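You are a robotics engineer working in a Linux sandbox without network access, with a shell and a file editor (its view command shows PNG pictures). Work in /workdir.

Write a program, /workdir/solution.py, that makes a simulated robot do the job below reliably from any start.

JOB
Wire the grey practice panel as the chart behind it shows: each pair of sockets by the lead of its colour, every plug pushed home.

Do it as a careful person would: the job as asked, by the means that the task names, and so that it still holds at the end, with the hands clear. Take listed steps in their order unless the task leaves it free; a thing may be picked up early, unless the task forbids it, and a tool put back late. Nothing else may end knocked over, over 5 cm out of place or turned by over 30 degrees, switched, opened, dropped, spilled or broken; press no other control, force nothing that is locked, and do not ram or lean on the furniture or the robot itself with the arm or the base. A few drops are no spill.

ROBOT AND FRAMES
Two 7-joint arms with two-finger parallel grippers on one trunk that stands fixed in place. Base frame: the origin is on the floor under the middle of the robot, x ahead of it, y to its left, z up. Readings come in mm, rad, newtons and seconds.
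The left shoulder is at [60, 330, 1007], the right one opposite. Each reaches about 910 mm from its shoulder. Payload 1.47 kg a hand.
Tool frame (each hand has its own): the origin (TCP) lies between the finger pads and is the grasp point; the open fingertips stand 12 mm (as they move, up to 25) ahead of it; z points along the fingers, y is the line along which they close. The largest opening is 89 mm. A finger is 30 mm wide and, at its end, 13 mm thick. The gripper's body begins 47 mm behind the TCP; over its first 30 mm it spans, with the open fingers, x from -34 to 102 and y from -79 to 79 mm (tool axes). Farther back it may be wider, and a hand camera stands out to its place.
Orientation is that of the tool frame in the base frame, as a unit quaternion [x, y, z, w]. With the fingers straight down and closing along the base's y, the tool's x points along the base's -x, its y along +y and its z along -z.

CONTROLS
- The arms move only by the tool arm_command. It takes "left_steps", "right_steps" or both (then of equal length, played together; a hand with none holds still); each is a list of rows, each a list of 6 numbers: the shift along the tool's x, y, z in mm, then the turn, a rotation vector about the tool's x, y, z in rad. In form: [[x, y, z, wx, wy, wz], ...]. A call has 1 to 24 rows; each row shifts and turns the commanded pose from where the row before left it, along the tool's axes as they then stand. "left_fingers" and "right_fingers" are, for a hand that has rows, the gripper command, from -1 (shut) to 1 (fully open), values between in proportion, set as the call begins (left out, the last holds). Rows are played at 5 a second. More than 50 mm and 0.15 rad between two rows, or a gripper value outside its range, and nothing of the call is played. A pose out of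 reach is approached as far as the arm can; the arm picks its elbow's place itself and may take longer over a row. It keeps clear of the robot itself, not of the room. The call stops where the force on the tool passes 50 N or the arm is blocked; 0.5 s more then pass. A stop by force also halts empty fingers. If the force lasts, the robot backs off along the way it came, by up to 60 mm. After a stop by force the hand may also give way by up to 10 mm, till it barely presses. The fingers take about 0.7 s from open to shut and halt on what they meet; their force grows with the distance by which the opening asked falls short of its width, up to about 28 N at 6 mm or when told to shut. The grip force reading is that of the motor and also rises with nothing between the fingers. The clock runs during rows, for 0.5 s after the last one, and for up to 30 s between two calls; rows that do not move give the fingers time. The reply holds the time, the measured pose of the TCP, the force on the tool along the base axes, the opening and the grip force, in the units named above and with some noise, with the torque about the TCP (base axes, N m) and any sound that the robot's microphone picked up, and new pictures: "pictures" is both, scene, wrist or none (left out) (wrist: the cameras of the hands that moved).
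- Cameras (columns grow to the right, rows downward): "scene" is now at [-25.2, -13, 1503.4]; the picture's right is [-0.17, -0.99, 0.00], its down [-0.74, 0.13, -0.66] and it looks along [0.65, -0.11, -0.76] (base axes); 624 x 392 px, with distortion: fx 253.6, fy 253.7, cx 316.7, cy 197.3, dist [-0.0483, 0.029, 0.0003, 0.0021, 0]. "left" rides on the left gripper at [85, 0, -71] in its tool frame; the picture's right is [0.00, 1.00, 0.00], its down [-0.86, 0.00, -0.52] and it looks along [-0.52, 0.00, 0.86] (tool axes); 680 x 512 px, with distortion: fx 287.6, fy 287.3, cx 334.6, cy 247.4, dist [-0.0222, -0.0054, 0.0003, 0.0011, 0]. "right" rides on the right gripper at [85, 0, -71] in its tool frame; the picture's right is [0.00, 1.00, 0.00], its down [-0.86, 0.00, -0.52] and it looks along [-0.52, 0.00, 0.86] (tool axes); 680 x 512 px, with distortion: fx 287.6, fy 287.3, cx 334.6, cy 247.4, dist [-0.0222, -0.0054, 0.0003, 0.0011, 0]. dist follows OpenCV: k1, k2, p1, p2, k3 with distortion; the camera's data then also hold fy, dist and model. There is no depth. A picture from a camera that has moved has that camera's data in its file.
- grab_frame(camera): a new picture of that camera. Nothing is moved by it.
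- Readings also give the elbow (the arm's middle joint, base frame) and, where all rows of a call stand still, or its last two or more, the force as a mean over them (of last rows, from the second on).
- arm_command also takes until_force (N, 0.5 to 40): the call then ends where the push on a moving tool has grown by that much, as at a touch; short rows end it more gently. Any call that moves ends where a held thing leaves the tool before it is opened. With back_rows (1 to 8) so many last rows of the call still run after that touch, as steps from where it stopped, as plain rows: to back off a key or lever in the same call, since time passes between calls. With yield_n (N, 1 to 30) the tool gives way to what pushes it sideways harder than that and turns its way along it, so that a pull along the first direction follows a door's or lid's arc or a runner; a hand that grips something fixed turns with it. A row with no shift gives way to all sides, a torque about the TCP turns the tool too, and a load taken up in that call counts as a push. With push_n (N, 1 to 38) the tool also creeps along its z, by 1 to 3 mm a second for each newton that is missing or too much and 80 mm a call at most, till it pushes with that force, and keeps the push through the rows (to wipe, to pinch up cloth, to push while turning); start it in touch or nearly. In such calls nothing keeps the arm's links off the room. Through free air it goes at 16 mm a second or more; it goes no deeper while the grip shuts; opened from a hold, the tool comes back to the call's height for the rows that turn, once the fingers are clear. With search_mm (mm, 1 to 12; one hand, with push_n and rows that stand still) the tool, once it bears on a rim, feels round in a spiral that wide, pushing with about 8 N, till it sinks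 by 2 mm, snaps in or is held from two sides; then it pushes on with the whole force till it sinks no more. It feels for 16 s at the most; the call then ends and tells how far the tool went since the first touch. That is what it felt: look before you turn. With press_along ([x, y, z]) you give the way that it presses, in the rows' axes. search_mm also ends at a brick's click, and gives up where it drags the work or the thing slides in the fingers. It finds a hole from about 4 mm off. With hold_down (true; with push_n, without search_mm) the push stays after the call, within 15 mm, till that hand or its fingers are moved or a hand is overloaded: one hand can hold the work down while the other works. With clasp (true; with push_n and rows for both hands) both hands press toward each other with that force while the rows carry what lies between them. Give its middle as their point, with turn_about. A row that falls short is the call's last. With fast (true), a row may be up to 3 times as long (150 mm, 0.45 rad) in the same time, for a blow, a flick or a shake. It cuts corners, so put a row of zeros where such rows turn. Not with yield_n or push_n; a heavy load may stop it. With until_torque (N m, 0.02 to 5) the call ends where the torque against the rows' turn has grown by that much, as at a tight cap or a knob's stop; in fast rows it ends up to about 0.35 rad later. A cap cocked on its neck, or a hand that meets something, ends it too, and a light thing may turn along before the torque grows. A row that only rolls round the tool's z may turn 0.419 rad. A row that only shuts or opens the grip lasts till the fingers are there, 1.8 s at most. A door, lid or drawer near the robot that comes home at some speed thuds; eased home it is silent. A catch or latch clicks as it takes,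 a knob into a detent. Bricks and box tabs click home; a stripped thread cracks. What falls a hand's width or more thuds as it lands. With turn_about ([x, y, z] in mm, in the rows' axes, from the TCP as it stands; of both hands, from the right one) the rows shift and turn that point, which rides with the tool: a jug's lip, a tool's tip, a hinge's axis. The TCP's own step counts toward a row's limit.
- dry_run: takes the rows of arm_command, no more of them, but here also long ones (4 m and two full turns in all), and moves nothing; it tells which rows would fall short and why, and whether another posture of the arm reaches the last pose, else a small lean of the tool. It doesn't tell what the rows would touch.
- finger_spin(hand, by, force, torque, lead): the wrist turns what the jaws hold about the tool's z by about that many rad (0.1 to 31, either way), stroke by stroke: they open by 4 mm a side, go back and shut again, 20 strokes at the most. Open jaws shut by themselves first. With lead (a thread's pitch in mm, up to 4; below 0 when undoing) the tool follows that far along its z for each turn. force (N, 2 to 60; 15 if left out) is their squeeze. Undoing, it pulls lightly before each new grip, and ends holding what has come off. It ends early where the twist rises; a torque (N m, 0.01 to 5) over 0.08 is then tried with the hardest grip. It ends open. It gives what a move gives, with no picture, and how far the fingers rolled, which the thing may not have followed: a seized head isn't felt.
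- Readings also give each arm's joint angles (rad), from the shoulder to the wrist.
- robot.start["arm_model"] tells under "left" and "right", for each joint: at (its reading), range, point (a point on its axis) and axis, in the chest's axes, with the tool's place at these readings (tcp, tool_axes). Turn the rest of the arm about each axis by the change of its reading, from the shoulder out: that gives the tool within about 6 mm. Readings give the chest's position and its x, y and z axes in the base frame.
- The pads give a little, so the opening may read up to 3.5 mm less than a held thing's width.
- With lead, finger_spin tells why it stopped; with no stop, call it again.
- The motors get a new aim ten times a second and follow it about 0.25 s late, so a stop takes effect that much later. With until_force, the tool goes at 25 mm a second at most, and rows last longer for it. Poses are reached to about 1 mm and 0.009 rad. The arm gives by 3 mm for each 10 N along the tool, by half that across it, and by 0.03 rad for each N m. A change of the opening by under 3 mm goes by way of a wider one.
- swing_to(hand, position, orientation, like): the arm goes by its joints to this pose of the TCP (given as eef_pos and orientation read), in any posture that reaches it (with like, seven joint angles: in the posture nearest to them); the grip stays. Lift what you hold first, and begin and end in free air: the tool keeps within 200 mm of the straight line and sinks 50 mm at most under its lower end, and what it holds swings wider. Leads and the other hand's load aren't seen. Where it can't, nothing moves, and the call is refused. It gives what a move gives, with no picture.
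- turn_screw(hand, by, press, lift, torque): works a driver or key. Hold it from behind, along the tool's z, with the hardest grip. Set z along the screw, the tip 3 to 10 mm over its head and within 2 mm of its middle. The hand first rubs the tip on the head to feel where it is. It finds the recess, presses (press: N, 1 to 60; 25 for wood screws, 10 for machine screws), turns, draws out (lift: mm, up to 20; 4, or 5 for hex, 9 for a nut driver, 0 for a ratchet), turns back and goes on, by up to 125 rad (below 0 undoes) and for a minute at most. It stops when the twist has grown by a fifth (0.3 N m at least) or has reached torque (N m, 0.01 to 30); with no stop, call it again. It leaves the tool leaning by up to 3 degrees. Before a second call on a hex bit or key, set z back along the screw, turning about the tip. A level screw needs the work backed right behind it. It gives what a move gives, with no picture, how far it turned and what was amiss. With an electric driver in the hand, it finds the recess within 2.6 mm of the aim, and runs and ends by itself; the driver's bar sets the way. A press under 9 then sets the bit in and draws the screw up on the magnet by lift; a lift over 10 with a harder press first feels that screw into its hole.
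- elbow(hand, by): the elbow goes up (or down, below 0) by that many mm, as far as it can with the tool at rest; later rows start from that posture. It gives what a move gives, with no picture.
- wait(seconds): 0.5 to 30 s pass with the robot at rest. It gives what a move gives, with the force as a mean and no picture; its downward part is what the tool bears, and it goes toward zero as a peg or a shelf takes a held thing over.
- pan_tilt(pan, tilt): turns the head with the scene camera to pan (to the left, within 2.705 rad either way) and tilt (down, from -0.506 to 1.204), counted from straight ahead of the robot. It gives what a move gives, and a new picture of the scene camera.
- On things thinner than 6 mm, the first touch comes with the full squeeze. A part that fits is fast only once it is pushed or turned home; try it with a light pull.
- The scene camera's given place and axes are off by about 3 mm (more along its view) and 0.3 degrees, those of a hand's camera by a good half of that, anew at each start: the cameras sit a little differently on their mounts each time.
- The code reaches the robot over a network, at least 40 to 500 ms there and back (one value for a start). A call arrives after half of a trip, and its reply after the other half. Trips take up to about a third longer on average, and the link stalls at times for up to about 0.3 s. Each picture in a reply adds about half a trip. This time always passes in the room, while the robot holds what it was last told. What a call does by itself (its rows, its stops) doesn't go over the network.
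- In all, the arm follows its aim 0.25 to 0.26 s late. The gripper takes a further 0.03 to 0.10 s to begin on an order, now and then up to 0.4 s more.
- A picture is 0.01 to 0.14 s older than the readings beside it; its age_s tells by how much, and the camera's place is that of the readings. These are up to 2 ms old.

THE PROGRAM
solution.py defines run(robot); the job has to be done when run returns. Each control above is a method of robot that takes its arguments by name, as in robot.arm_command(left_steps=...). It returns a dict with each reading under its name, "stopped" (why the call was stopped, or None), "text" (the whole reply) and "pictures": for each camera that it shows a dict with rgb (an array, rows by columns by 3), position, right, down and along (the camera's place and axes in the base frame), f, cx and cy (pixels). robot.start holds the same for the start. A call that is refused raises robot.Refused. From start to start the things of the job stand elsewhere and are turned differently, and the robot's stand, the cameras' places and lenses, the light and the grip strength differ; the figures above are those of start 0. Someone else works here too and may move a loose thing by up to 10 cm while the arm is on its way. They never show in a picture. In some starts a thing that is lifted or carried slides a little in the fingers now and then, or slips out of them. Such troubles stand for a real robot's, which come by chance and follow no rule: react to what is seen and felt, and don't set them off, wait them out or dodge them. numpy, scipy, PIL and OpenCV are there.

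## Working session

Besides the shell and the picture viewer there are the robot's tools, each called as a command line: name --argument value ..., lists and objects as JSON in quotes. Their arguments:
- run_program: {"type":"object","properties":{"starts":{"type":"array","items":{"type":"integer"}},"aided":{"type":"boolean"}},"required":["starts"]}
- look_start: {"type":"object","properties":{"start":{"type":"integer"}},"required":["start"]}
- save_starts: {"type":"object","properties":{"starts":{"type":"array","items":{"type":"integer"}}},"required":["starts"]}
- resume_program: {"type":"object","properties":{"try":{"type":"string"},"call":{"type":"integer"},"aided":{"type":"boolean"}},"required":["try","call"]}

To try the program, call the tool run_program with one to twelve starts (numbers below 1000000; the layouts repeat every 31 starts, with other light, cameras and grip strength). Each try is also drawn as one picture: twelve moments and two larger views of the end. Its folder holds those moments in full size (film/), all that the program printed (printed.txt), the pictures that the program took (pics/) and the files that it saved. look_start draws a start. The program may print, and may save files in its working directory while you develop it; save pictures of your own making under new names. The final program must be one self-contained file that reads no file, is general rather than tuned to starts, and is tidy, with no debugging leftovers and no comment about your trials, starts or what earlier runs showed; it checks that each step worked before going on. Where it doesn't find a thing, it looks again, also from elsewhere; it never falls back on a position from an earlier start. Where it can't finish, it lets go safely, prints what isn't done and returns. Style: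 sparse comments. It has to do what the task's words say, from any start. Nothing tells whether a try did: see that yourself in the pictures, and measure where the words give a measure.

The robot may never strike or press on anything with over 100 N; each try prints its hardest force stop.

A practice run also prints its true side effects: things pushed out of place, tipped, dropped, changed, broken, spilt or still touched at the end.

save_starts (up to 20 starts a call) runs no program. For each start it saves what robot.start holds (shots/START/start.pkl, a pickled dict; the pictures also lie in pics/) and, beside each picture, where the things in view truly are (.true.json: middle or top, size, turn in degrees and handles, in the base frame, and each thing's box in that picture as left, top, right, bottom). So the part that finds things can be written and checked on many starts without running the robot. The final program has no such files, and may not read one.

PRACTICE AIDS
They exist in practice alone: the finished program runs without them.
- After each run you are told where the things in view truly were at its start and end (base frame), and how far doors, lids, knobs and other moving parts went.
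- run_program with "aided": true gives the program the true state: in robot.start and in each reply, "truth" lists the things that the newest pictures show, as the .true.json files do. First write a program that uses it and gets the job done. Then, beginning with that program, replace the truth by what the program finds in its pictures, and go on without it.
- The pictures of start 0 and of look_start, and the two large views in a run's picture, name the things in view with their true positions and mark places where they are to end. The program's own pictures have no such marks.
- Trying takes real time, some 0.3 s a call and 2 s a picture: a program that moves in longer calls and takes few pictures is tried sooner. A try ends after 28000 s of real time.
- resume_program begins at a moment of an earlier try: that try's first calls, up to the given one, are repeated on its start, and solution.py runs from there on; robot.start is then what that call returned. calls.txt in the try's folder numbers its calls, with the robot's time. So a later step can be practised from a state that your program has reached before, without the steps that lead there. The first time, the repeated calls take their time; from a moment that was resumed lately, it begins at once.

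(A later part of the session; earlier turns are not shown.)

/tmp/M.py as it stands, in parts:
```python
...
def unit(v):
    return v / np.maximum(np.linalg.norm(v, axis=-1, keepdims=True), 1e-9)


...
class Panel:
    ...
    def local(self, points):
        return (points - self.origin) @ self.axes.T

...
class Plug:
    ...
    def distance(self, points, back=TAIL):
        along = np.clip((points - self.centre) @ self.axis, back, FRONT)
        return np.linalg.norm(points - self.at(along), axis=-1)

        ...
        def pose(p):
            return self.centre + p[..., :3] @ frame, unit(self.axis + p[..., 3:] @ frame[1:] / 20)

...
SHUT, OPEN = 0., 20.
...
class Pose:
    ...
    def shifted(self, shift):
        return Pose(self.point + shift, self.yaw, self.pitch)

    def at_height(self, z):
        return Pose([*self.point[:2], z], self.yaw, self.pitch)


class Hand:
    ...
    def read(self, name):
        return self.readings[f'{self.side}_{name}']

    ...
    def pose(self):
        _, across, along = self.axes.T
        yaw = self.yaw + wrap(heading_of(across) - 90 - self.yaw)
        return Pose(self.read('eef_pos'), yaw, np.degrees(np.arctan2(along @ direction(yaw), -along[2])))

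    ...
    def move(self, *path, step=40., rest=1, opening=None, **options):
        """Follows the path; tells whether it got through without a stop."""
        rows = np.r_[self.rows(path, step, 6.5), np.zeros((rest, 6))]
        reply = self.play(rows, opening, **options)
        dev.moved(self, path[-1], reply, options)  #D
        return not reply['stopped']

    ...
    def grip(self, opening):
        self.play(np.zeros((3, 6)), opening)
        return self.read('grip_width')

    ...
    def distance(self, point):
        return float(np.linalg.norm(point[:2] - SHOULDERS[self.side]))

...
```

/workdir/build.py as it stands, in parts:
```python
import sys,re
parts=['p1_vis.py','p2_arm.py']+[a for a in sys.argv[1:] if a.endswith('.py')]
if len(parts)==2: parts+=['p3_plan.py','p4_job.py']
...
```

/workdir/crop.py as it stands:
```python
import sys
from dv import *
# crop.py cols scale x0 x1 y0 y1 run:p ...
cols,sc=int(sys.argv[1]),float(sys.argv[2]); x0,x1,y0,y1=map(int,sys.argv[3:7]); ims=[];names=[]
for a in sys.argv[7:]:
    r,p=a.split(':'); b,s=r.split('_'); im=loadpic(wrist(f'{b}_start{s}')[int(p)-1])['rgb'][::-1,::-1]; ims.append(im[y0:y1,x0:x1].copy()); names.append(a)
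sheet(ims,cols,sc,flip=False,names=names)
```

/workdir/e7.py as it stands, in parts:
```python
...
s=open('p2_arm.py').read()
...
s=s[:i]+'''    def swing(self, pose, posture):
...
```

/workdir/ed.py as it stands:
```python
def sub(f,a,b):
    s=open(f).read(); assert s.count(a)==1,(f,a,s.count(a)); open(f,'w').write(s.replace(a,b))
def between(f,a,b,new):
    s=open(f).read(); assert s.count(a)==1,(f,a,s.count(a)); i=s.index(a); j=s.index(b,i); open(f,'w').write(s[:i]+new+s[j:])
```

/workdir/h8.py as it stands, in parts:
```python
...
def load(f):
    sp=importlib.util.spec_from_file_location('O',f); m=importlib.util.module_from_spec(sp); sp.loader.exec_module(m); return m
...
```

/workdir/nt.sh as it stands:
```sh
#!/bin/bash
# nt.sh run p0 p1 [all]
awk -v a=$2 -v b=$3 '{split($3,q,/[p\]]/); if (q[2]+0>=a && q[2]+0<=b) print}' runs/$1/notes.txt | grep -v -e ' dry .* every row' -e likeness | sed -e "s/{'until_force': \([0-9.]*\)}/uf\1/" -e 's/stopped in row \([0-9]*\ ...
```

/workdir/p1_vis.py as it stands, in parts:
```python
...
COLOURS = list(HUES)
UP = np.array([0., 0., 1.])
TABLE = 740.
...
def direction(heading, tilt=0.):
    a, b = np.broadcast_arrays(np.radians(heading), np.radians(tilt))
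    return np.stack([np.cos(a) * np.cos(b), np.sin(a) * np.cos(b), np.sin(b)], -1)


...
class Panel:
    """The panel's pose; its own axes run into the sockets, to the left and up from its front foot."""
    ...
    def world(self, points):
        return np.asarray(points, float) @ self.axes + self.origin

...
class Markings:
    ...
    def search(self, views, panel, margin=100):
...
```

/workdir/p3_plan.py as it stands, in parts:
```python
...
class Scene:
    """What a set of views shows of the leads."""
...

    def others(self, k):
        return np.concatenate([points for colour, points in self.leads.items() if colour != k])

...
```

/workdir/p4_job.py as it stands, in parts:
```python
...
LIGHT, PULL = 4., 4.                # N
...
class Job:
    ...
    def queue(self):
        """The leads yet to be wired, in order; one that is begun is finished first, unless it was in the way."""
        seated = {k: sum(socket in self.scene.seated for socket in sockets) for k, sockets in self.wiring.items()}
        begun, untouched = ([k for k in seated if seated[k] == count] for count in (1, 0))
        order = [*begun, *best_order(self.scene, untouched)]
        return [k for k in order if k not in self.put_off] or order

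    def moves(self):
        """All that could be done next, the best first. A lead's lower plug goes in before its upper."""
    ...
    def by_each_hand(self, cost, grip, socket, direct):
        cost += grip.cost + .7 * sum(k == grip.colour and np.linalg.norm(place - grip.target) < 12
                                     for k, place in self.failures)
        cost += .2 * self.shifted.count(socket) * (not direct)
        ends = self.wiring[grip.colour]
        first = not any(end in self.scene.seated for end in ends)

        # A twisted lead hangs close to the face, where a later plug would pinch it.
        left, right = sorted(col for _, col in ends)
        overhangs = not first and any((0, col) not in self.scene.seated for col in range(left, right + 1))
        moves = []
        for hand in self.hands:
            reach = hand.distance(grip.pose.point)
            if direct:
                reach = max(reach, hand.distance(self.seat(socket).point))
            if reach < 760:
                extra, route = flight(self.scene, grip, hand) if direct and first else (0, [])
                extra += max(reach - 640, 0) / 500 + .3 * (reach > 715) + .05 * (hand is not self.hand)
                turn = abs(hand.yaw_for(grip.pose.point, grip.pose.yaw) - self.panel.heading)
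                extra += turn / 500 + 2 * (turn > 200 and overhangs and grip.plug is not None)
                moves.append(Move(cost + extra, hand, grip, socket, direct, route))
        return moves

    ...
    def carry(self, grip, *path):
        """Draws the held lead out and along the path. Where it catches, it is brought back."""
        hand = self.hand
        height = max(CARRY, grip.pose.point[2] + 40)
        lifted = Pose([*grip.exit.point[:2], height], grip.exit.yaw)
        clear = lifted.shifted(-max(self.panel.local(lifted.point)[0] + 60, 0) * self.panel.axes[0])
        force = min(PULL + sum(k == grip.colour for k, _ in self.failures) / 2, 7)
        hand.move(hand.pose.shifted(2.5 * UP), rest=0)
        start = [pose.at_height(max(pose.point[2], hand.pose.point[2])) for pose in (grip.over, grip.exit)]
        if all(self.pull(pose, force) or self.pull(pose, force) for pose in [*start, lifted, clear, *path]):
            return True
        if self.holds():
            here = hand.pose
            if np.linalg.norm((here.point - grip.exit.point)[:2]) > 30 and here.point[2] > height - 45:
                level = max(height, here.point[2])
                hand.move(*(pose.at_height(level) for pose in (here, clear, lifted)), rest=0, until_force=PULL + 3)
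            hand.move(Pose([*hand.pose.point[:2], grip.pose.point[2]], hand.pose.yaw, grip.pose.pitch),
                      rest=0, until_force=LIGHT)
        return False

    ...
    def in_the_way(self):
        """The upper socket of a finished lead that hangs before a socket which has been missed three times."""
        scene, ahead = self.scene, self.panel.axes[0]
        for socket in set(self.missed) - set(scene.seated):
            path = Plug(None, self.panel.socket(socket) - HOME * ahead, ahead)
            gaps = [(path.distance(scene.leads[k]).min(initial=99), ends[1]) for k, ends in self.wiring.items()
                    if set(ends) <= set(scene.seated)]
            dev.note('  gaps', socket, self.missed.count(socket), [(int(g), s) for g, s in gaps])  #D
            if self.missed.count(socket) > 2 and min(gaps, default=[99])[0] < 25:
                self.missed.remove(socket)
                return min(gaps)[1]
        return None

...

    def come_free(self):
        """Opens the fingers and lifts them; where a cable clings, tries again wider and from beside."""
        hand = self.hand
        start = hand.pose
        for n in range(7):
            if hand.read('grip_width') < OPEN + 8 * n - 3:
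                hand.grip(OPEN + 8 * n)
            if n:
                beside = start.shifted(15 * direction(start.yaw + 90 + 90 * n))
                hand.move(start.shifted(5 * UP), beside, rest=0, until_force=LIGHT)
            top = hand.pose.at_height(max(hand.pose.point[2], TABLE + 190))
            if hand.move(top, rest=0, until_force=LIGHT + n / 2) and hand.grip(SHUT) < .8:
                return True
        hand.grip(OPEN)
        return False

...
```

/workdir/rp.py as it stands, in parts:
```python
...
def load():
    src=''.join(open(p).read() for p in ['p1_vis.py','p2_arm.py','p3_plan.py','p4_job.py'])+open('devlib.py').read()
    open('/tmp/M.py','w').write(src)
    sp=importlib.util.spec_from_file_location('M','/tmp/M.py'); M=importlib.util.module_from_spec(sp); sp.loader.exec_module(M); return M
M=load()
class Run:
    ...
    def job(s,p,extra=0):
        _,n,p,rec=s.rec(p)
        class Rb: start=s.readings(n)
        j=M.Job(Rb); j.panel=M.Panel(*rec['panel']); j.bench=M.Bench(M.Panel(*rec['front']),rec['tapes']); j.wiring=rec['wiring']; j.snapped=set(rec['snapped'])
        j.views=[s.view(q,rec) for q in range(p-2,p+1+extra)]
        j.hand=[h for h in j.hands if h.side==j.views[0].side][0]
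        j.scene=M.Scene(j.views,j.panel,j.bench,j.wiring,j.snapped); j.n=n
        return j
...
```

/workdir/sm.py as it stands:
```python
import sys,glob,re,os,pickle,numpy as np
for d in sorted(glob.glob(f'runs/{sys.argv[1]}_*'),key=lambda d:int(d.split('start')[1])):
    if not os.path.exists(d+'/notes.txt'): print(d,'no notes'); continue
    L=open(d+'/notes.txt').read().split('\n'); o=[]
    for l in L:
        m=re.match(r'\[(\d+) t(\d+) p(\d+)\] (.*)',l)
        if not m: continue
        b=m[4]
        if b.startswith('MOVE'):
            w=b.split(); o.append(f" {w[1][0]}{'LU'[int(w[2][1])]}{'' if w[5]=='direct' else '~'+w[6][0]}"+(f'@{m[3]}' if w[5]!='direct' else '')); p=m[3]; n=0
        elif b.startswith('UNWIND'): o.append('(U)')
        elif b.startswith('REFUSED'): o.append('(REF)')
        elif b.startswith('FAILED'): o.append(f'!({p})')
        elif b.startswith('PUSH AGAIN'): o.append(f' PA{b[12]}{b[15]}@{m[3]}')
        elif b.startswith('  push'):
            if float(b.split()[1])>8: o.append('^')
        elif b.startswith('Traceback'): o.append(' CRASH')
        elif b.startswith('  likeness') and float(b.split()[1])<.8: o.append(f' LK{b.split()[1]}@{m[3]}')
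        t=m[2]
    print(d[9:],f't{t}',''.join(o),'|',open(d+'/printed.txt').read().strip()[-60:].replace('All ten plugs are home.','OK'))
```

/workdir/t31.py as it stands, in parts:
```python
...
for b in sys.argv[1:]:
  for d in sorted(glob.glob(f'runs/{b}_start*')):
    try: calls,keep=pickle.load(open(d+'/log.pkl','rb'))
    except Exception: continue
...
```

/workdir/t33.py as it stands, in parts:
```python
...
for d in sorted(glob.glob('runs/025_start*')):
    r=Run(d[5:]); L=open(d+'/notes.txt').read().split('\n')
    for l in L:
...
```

```bash
cd /workdir; sed -i "s/        elif b.startswith('REFUSED')/        elif b.startswith('UNPLUG'): o.append(f' X{b[8]}{b[11]}@{m[3]}')\n        elif b.startswith('REFUSED')/" sm.py; python3 sm.py 028; ./nt.sh 028_start43 32 60 all | tail -70
```

```text
start39 t1139  yL yU~p@18 yU rL rU oL!(37) X14@41 oL oU bL bU gL gU yU | OK
start40 t1183  yL yU~p@18 yU rL rU oL!(37) X14@41 oL oU gL gU bL bU yU | OK
start43 t540  bL bU~p@18 bU(U) rL rU yL!(37) CRASH |  socket 5, green in lower socket 3, green in upper socket 2.
start47 t1128  rL rU yL yU oL!(33) X14@37 bL oL oU bU gL gU yU | OK
start53 t1044  rL rU yL yU oL!(33) X14@37 oL oU bL bU gL gU yU | OK
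start58 t1301  yL yU rL rU oL!(33) X14@37 oL oU bL bU!(55) bU gL!(65) gL~c@69 gL gU yU | OK
start60 t1464  rL!(13) rL!(17) rL rU yL yU oL!(41) X14@45 bL bU~c@53 bU~c@57 bU~c@61 bU~p@65 bU~p@69 bU(U)!(73) bU oL oU gL^^ gU yU | OK
start61 t1171  yL yU~p@18 yU(U) rL rU oL!(37) X14@41 oL oU gL gU bL bU yU | OK
[150 p32] SURVEY [698.3 -80.3 740. ] 1.00 seated 00:-0.2/-0.7/0.85 04:0.1/-0.3/0.79 13:0.2/-3.5/0.72
[150 p32] loose r(-195,-2,6.6 h-88 t0 0.80) o(-2,-245,6.1 h2 t0 0.94) o(-4,-210,6.3 h3 t0 0.94) y(-60,-71,5.9 h-3 t0 0.87) y(-57,-36,5.9 h-3 t0 0.82) g(-81,-254,5.2 h9 t0 0.87) g(-86,-219,5.8 h8 t0 0.85)
[150 p32] order ryog []
[151 p32] MOVE red (1, 2) right direct plug 0.23 [-195.3 6.1 6.5] yaw -88 []
[152 p32] mv r [437.9 -78.8 930. ] -88 err [0.7 1.5 0.5] 0.1 F [-0.7 0.1 0.4] w 20.20 
[153 p32] mv r [437.9 -78.8 858. ] -88 err [ 0.3 0.2 -1.6] -0.2 F [ 0.1 -0.1 -0.5] w 20.20 
[154 p33] closer [0.2 0.1 0. ] turn -0.01 pitch 0.00 cost 0.00 0.00 entry [0. 0. 0.] exit [0. 0. 1.] z 766.00 0.80
[155 p33] mv r [438.1 -78.7 783. ] -88 err [-0.9 0.6 1.6] -0.2 F [-0.1 0. 0.4] w 20.20 uf4.0 
[156 p33] mv r [438.1 -78.7 783. ] -88 err [ 0.9 -0.3 0.6] 0.3 F [1.2 0.3 0.6] w 20.20 uf4.0 
[157 p33] mv r [438.1 -78.7 783. ] -88 err [-0.7 -0.3 -0.5] -0.2 F [-0.3 0.2 -0.2] w 20.20 uf4.0 
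[158 p33] mv r [438.1 -78.7 766. ] -88 err [ 0.6 -0.2 -0.2] 0.1 F [ 0. -0.1 -0.4] w 20.20 uf4.0 
[159 p33] width 12.80
[159 p33] side [0. 0. 0.] reach 19.30
[160 p33] mv r [438.5 -78.9 768.3] -88 err [ 0.5 0.2 -0.2] 0.0 F [ 0. -1.2 0.3] w 12.80 
[161 p33] mv r [438.1 -78.7 858. ] -88 err [-1.1 -0.9 0. ] 0.1 F [-0.3 0. -0.3] w 12.80 uf4.0 
[162 p33] mv r [653.8 -81.1 877.3] 1 err [0.6 0.1 1.4] -0.1 F [-0.4 0.5 -0.5] w 12.80 uf4.0 
[163 p33] mv r [653.8 -81.1 855.3] 1 err [ 0.1 1.9 -1. ] -0.1 F [ 0.1 -0.2 -0.3] w 12.80 uf4.0 
[164 p33] mv r [653.8 -81.1 855.3] 1 err [ 0.7 -1.3 0.7] -0.1 F [0.1 0. 0.1] w 12.80 uf4.0 
[165 p33] mv r [653.8 -81.1 855.3] 1 err [-1. -0.6 0.1] -0.1 F [0.5 0.8 0.7] w 12.80 uf4.0 
[166 p33] mv r [653.8 -81.1 855.3] 1 err [ 0. -0.4 0.4] 0.3 F [-0.1 -0.1 0.1] w 12.80 uf4.0 
[168 p34] hold [0.4 0.4 0. ] rims 141 [-0.2 -0.1 0. ]
[169 p34] mv r [653.3 -81.6 856.3] 1 err [ 0.3 0.3 -1. ] -0.2 F [-0.3 -0.4 0.4] w 12.80 uf4.0 
[170 p34] mv r [653.3 -81.6 856.3] 1 err [0.6 0.6 0.1] -0.2 F [-0.2 0.6 -1.4] w 12.80 uf4.0 
[171 p34] mv r [688.3 -81. 856.3] 1 err [-11.9 0.2 -0.2] 0.1 F [-1.7 -1.8 0.1] w 12.80 13.00 STOP r16
[171 p34] push -0.10 [23.1 0.4 -0.2]
[173 p34] mv r [676.6 -80.3 930. ] 1 err [-2.6 0.3 -2. ] 0.0 F [ 0. -0.7 -0.3] w 19.80 uf4.0 
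[175 p34] mv r [417.2 -21.2 960. ] 1 err [ 0.6 -0.4 1.1] 0.3 F [-0.7 -0. -0.2] w 0.00 
[177 p35] mv r [ 420.7 -221.2 960. ] 1 err [-0.9 -1. -0.6] -0.2 F [ 0.1 -0.6 -0.2] w 0.00 
[179 p36] mv r [ 588.9 -118.2 960. ] 1 err [2.4 0.6 1.4] 0.3 F [ 0.3 -0.2 0. ] w 0.00 
[180 p37] SURVEY [698.5 -80. 740. ] 1.12 seated 00:0.1/-0.5/0.86 12:0.0/-0.8/0.70 04:-0.1/0.1/0.80 13:0.4/-1.8/0.65
[180 p37] loose o(-3,-245,6.3 h2 t0 0.91) o(-5,-210,6.8 h3 t0 0.91) y(-60,-71,6.4 h-3 t0 0.91) y(-58,-37,6.0 h-2 t0 0.79) g(-82,-253,6.0 h8 t0 0.88) g(-87,-218,6.4 h8 t0 0.83)
[180 p37] order yog []
[181 p37] MOVE yellow (0, 1) right direct plug 0.01 [-69.1 -71.2 6.5] yaw -3 [(-161, -56), (-127, -149), (-137, 39)]
[182 p37] mv r [ 565.8 -153.8 930. ] -3 err [ 1. -1.1 -0.7] -0.1 F [-0.8 -0.6 0. ] w 19.90 
[183 p37] mv r [ 565.8 -153.8 858. ] -3 err [-2.5 -0.1 0.1] 0.1 F [0.1 0. 0.1] w 19.90 
[184 p38] closer [-0.4 0. 0. ] turn -0.03 pitch 0.00 cost 0.00 0.00 entry [0. 0. 0.] exit [-5. -0. 1.] z 766.00 0.90
[185 p38] mv r [ 565.4 -153.8 783. ] -3 err [0.3 1. 0.5] 0.1 F [-0.6 -0.6 -0.4] w 19.90 uf4.0 
[186 p38] mv r [ 565.4 -153.8 783. ] -3 err [0.2 0.1 1. ] -0.4 F [-0.5 -0.2 0.5] w 19.90 uf4.0 
[187 p38] mv r [ 565.4 -153.8 783. ] -3 err [ 0.4 -0.1 -0.4] 0.1 F [ 0.3 -0.6 -0.2] w 19.90 uf4.0 
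[188 p38] mv r [ 565.4 -153.8 766. ] -3 err [-0.2 -0.4 -0.7] 0.1 F [-0.9 0.1 0.8] w 19.90 uf4.0 STOP r4
[189 p38] width 12.90
[189 p38] side [0. 0. 0.] reach 18.80
[190 p38] mv r [ 565.1 -154.1 767.8] -3 err [-0.1 -0.8 -0.3] 0.0 F [ 0.2 -0.4 -0.1] w 12.90 
[191 p38] mv r [ 560.4 -153.5 767.5] -3 err [-0.4 0.7 -0.2] 0.1 F [-0.1 0. -0.6] w 12.90 uf4.0 
[192 p38] mv r [ 560.4 -153.5 858. ] -3 err [2.2 0.1 1.8] -0.0 F [-0.5 -0.1 -0.4] w 12.90 uf4.0 
[193 p38] mv r [ 560.4 -153.5 858. ] -3 err [-0.1 0.7 -0.6] -0.0 F [ 0.7 0.2 -0.1] w 12.90 uf4.0 
[194 p38] mv r [ 473.5 -140.5 890. ] -3 err [ 69.9 -10. -25.1] -0.3 F [ 3.3 -1.2 0.4] w 12.90 uf4.0 STOP r1
[195 p38] mv r [ 473.5 -140.5 890. ] -3 err [ 68.8 -10.3 -23.6] -0.3 F [ 4.5 -0.2 -0.9] w 12.90 uf4.0 STOP r1
[196 p38] mv r [ 542.3 -150.8 766. ] -3 err [-2.4 3.2 -0.4] 0.3 F [ 3.2 -0.2 1. ] w 12.90 uf4.0 STOP r3
[196 p38] FAILED
[198 p38] mv r [ 540.1 -148. 930. ] -3 err [ 0.8 -0.5 -91. ] 0.2 F [ 1.8 -0.8 -1.6] w 20.30 uf4.0 STOP r3
[200 p38] mv r [ 524.9 -146.8 765.6] -3 err [15.7 -0.2 24.4] -0.2 F [ 2.2 -0.7 1.6] w 27.70 uf4.0 STOP r2
[201 p38] mv r [ 540.6 -147. 930. ] -3 err [ 0.3 -1.5 -92.6] 0.3 F [ 3.1 -2.1 -3.8] w 27.70 uf4.5 STOP r2
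[203 p38] mv r [ 539.1 -162.6 765.6] -3 err [ 1.4 11.8 47.6] -0.8 F [ 4.6 -1.1 0.6] w 35.60 uf4.0 STOP r2
[204 p38] mv r [ 540.5 -150.8 930. ] -4 err [ -0.2 -1.3 -97.4] 0.5 F [ 3.9 -1.7 -3. ] w 35.60 uf5.0 STOP r1
[206 p38] mv r [ 554.9 -148.4 765.6] -3 err [-12.5 -0.4 45.1] -1.1 F [ 4.2 -1.5 1.2] w 42.70 uf4.0 STOP r2
[207 p38] mv r [ 542.4 -148.8 930. ] -4 err [ -0.6 -1.4 -101.5] 0.9 F [ 5.3 -2. -2.6] w 42.70 uf5.5 STOP r1
[209 p38] mv r [ 540.7 -132.6 765.6] -3 err [ 2.9 -17. 43.8] -1.4 F [ 3.8 -2.2 1. ] w 51.30 uf4.0 STOP r2
[210 p38] mv r [ 543.6 -149.6 930. ] -4 err [ -0.1 -0.8 -100.4] 0.7 F [ 4.6 -1.7 -2.1] w 51.40 uf6.0 STOP r2
[212 p38] mv r [ 524.9 -146.8 765.6] -3 err [18.6 -2.7 43.9] -1.6 F [ 4. -1.9 1.4] w 60.00 uf4.0 STOP r2
[213 p38] mv r [ 543.5 -149.5 930. ] -5 err [ -0.7 -1.7 -102.7] 1.0 F [ 4.4 -2.1 -3.1] w 59.30 uf6.5 STOP r1
[215 p38] mv r [ 539.1 -162.6 765.6] -3 err [ 4.8 14. 44.8] -1.5 F [ 2.9 -1.4 0.8] w 68.30 uf4.0 STOP r2
[216 p38] mv r [ 543.9 -148.6 930. ] -5 err [ 1.2 -2.5 -100.6] 0.9 F [ 4.8 -1.3 -2.9] w 67.70 uf7.0 STOP r1
[217 p38] Traceback (most recent call last):
[218 p38] mv r [ 543.5 -149.5 930. ] -4 err [ 1.5 -1.1 0.4] 0.0 F [ 0.2 -0.6 -0.6] w 19.30 uf4.0 
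[220 p38] mv r [ 544.9 -150.6 990. ] -4 err [-2.7 2.1 -0.6] -0.0 F [ 0.5 0.1 -1. ] w 0.00 
[221 p38] swung right [ 330. -380.1 1029.9] [-0.199, -0.717, 0.009, 2.471, 0.01, 1.384, -2.29] None 471, 0.01, 1.384, -2.29]|right_elbow: [-88.6, -299.9, 1260.7]|chest position: [-0.1, 0.0, 1006.9]|chest axes: [[1.0, -0.0002, 0.0]
```

View /workdir/runs/028_start43/film.png

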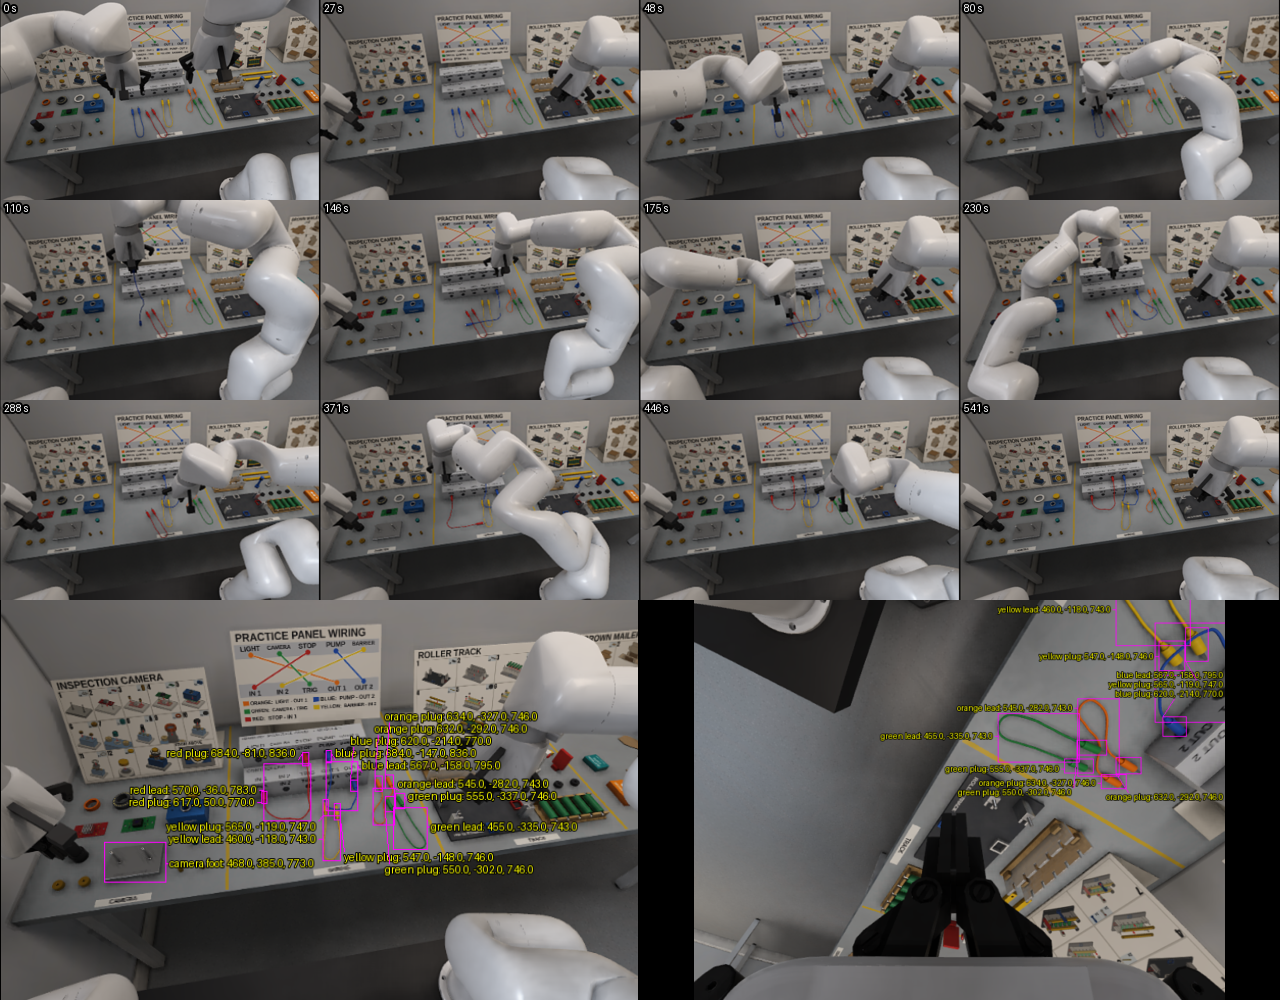

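```bash
cd /workdir && python3 crop.py 2 1 0 680 0 512 028_43:37 028_43:38; ls runs/028_start43/film
```

```text
00_0s.png
01_27s.png
02_48s.png
03_80s.png
04_110s.png
05_146s.png
06_175s.png
07_230s.png
08_288s.png
09_371s.png
10_446s.png
11_541s.png
```

View /workdir/v/a.png

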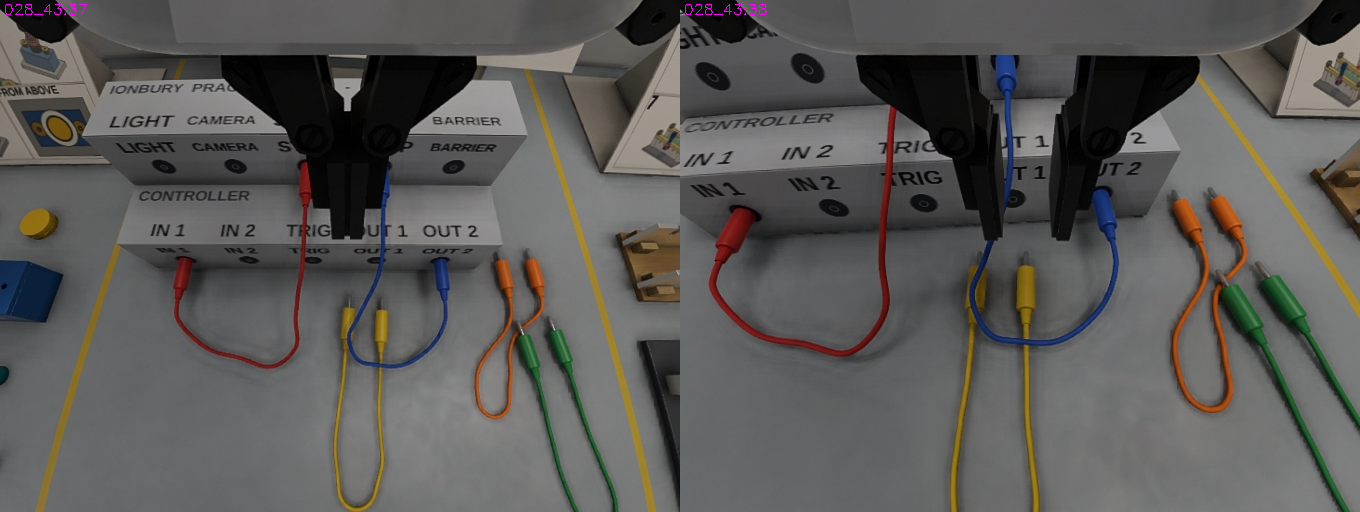

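```bash
cd /workdir && cat > t34.py <<'E'
import sys,glob,pickle,re,numpy as np
exec(open('p1_vis.py').read())
out=[];N=0;NF=0
def arr(s): return np.array(s.split(),float)
for b in sys.argv[1:]:
  for d in sorted(glob.glob(f'runs/{b}_start*')):
    calls,keep=pickle.load(open(d+'/log.pkl','rb'))
    notes=open(d+'/notes.txt').read().split('\n')
    scenes=[k for k in keep if k[0]=='scene']
    for i,l in enumerate(notes):
        m=re.match(r'\[(\d+) t\d+ p(\d+)\] MOVE (\w+) \((\d), (\d)\) \w+ (\w+) (\w+) ([\d.-]+) \[(.*?)\] yaw (\S+)',l)
        if not m: continue
        n=int(m[1]); k=COLOURS.index(m[3]); sc=[s for s in scenes if s[1]<=n][-1][3]; panel=Panel(*sc['panel'])
        t=panel.world(arr(m[9])); yaw=float(m[10]); seg=[]
        for l2 in notes[i+1:]:
            if 'SURVEY' in l2: break
            seg.append(l2)
        c=[x for x in seg if ' closer ' in x]; w=[j for j,x in enumerate(seg) if '  width' in x]
        if not c or not w: continue
        ex=arr(re.search(r'exit \[(.*?)\]',c[-1])[1])
        rest=seg[w[0]:]; h=[j for j,x in enumerate(rest) if '  hold' in x]; rest=rest[:h[0]] if h else rest
        stops=sum('stopped' in x for x in rest); failed=any('FAILED' in x for x in seg) and not h
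        N+=1; NF+=failed
        F=np.array([direction(yaw),direction(yaw+90),UP])
        for cc,pts in sc['leads'].items():
            if cc==k or not len(pts): continue
            q=(pts-t*[1,1,0])@F.T-[ex[0],ex[1],TABLE]
            q=q[(np.abs(q[:,1])<10)&(q[:,0]>-90)&(q[:,0]<-12)&(q[:,2]>12)]
            if len(q)>=4: out.append((np.median(q[:,0]),np.median(q[:,2]),len(q),d[5:],m[2],m[3],m[4],m[6],m[7],'under',COLOURS[cc],'exit',ex[:2],'stops',stops,'FAILED'*failed))
for o in sorted(out,key=lambda o:-o[0]): print('%.0f %.0f n%d'%o[:3],*o[3:])
print(N,NF)
E
python3 t34.py 019 020 021 023 024 025 027 028
```

```text
-19 13 n8 028_start53 45 orange 1 direct plug under yellow exit [0. 0.] stops 0 
-35 12 n20 028_start61 44 orange 0 direct plug under yellow exit [0. 0.] stops 0 
-45 15 n40 028_start58 40 orange 0 direct plug under yellow exit [0. 0.] stops 0 
-50 13 n10 028_start58 45 orange 1 direct plug under yellow exit [0. 0.] stops 0 
-57 14 n4 019_start52 18 red 1 direct plug under orange exit [12.  0.] stops 0 
-64 14 n15 025_start88 44 red 1 shift cable under orange exit [0. 0.] stops 0 
-77 18 n50 028_start47 73 green 1 direct plug under yellow exit [0. 0.] stops 0 
-81 23 n5 027_start101 18 yellow 1 shift plug under blue exit [0. 0.] stops 0 
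-87 36 n61 021_start47 35 orange 0 direct plug under yellow exit [0. 0.] stops 0 
-88 13 n8 025_start80 29 red 1 shift cable under orange exit [0. 0.] stops 0 
873 21
```

```bash
cd /workdir && sed -i 's/&(q\[:,2\]>12)\]/&(q[:,2]>-5)]/; s/if cc==k or not len(pts): continue/if cc==k or not len(pts) or not set(sc["wiring"][cc])<=set(sc["snapped"]): continue/' t34.py && python3 t34.py 019 020 021 023 024 025 027 028
```

```text
  File "/workdir/t34.py", line 28
    q=q[(np.abs(q[:,1])<10)&(q[:,0]>-90)&(q[:,0]<-12)&(q[:,2]>12)](q[:,2]>-5)]
                                                                             ^
SyntaxError: unmatched ']'
```

```bash
cd /workdir && python3 - <<'E'
from ed import sub
sub('t34.py',"&(q[:,2]>12)](q[:,2]>-5)]","]")
E
python3 t34.py 019 020 021 023 024 025 027 028
```

```text
-28 10 n28 028_start43 37 yellow 0 direct plug under blue exit [-5. -0.] stops 16 FAILED
873 21
```

```bash
cd /workdir && python3 - <<'E'
from ed import sub,between
sub('p3_plan.py','''    def others(self, k):
''','''    def finished(self):
        return [k for k, sockets in self.wiring.items() if set(sockets) <= set(self.seated)]

    def fenced(self, point):
        """Whether a place lies within a finished loop, which a lead lifted there would take along."""
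        loops = np.concatenate([self.leads[k] for k in self.finished()] + [np.zeros((0, 3))])
        ahead, aside, _ = self.panel.axes @ (loops - point).T
        return np.sum((ahead < -10) & (np.abs(aside) < 6)) > 5

    def others(self, k):
''')
sub('p4_job.py','''        cost += .2 * self.shifted.count(socket) * (not direct)
''','''        cost += .2 * self.shifted.count(socket) * (not direct) + 2 * self.scene.fenced(grip.exit.point)
''')
sub('p4_job.py','''            gaps = [(path.distance(scene.leads[k]).min(initial=99), ends[1]) for k, ends in self.wiring.items()
                    if set(ends) <= set(scene.seated)]
''','''            gaps = [(path.distance(scene.leads[k]).min(initial=99), self.wiring[k][1]) for k in scene.finished()]
''')
sub('p4_job.py','''(here.point - grip.exit.point)[:2]) > 30 and here.point[2] > height - 45:''','''(here.point - grip.exit.point)[:2]) > 6 and here.point[2] > height - 45:''')
between('p4_job.py','    def come_free(self):','            top = hand.pose','''    def come_free(self):
        """Opens the fingers and lifts them; where a cable clings, gives way to it and tries wider and from beside."""
        hand = self.hand
        start = hand.pose
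        for n in range(12):
            drag = np.multiply(hand.read('ft_force'), [1, 1, 0])
            if n and np.linalg.norm(drag) > 2.5:
                hand.move(hand.pose.shifted(15 * unit(drag)), rest=0, until_force=LIGHT)
                start = hand.pose.at_height(start.point[2])
            if abs(OPEN + 8 * (n % 7) - hand.read('grip_width')) > 3:
                hand.grip(OPEN + 8 * (n % 7))
            if n:
                beside = start.shifted(15 * direction(start.yaw + 90 + 90 * n))
                hand.move(start.shifted(5 * UP), beside, rest=0, until_force=LIGHT)
''')
sub('p4_job.py','until_force=LIGHT + n / 2) and','until_force=LIGHT + min(n / 2, 3)) and')
E
cat > t35.py <<'E'
from rp import *
import re
np.set_printoptions(precision=0,suppress=True,linewidth=200)
def arr(s): return np.array(s.split(),float)
N=0
for b in sys.argv[1:]:
  for d in sorted(glob.glob(f'runs/{b}_start*')):
    calls,keep=pickle.load(open(d+'/log.pkl','rb'))
    notes=open(d+'/notes.txt').read().split('\n')
    scenes=[k for k in keep if k[0]=='scene']
    for i,l in enumerate(notes):
        m=re.match(r'\[(\d+) t\d+ p(\d+)\] MOVE (\w+) \((\d), (\d)\) \w+ (\w+) (\w+) ([\d.-]+) \[(.*?)\] yaw (\S+)',l)
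        if not m: continue
        n=int(m[1]); sc=[s for s in scenes if s[1]<=n][-1][3]; panel=M.Panel(*sc['panel'])
        t=panel.world(arr(m[9])); yaw=float(m[10]); seg=[]
        for l2 in notes[i+1:]:
            if 'SURVEY' in l2: break
            seg.append(l2)
        c=[x for x in seg if ' closer ' in x]
        if not c: continue
        ex=arr(re.search(r'exit \[(.*?)\]',c[-1])[1]); N+=1
        S=M.Scene.__new__(M.Scene); S.panel=panel; S.leads=sc['leads']; S.wiring=sc['wiring']; S.seated=dict.fromkeys(sc['snapped'])
        if S.fenced(t+ex[0]*M.direction(yaw)+ex[1]*M.direction(yaw+90)): print(d[5:],m[2],m[3],m[4],m[6],m[7],m[8],m[9],ex,'FAILED'*any('FAILED' in x for x in seg))
print(N)
E
python3 t35.py 019 020 021 023 024 025 027 028; cat > t36.py <<'E'
from rp import *
np.set_printoptions(precision=0,suppress=True,linewidth=200)
r=Run(sys.argv[1]); j=r.job(int(sys.argv[2])); j.order=j.queue()
for m in j.moves()[:8]: print(round(m.cost,2),M.COLOURS[m.grip.colour],m.hand.side,m.direct,'plug' if m.grip.plug else 'cable',j.panel.local(m.grip.target),j.panel.local(m.grip.entry.point),j.scene.fenced(m.grip.exit.point))
E
python3 t36.py 028_start43 37
```

```text
028_start43 37 yellow 0 direct plug 0.01 -69.1 -71.2   6.5 [-5. -0.  1.] FAILED
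890
0.26 yellow right True plug [-67. -37.   6.] [-65. -19.  40.] False
1.35 yellow right False cable [-121.  -68.    3.] [-121.  -68.   25.] False
1.35 yellow right False cable [-118.  -32.    3.] [-118.  -32.   25.] False
1.36 yellow right False plug [-67. -37.   6.] [-65. -19.  40.] False
1.4 yellow left False cable [-118.  -32.    3.] [-118.  -32.   25.] False
1.4 yellow right False cable [-133.  -67.    2.] [-133.  -67.   25.] False
1.42 yellow right False cable [-131.  -30.    2.] [-131.  -30.   25.] False
1.44 yellow left False cable [-121.  -68.    3.] [-121.  -68.   25.] False
```

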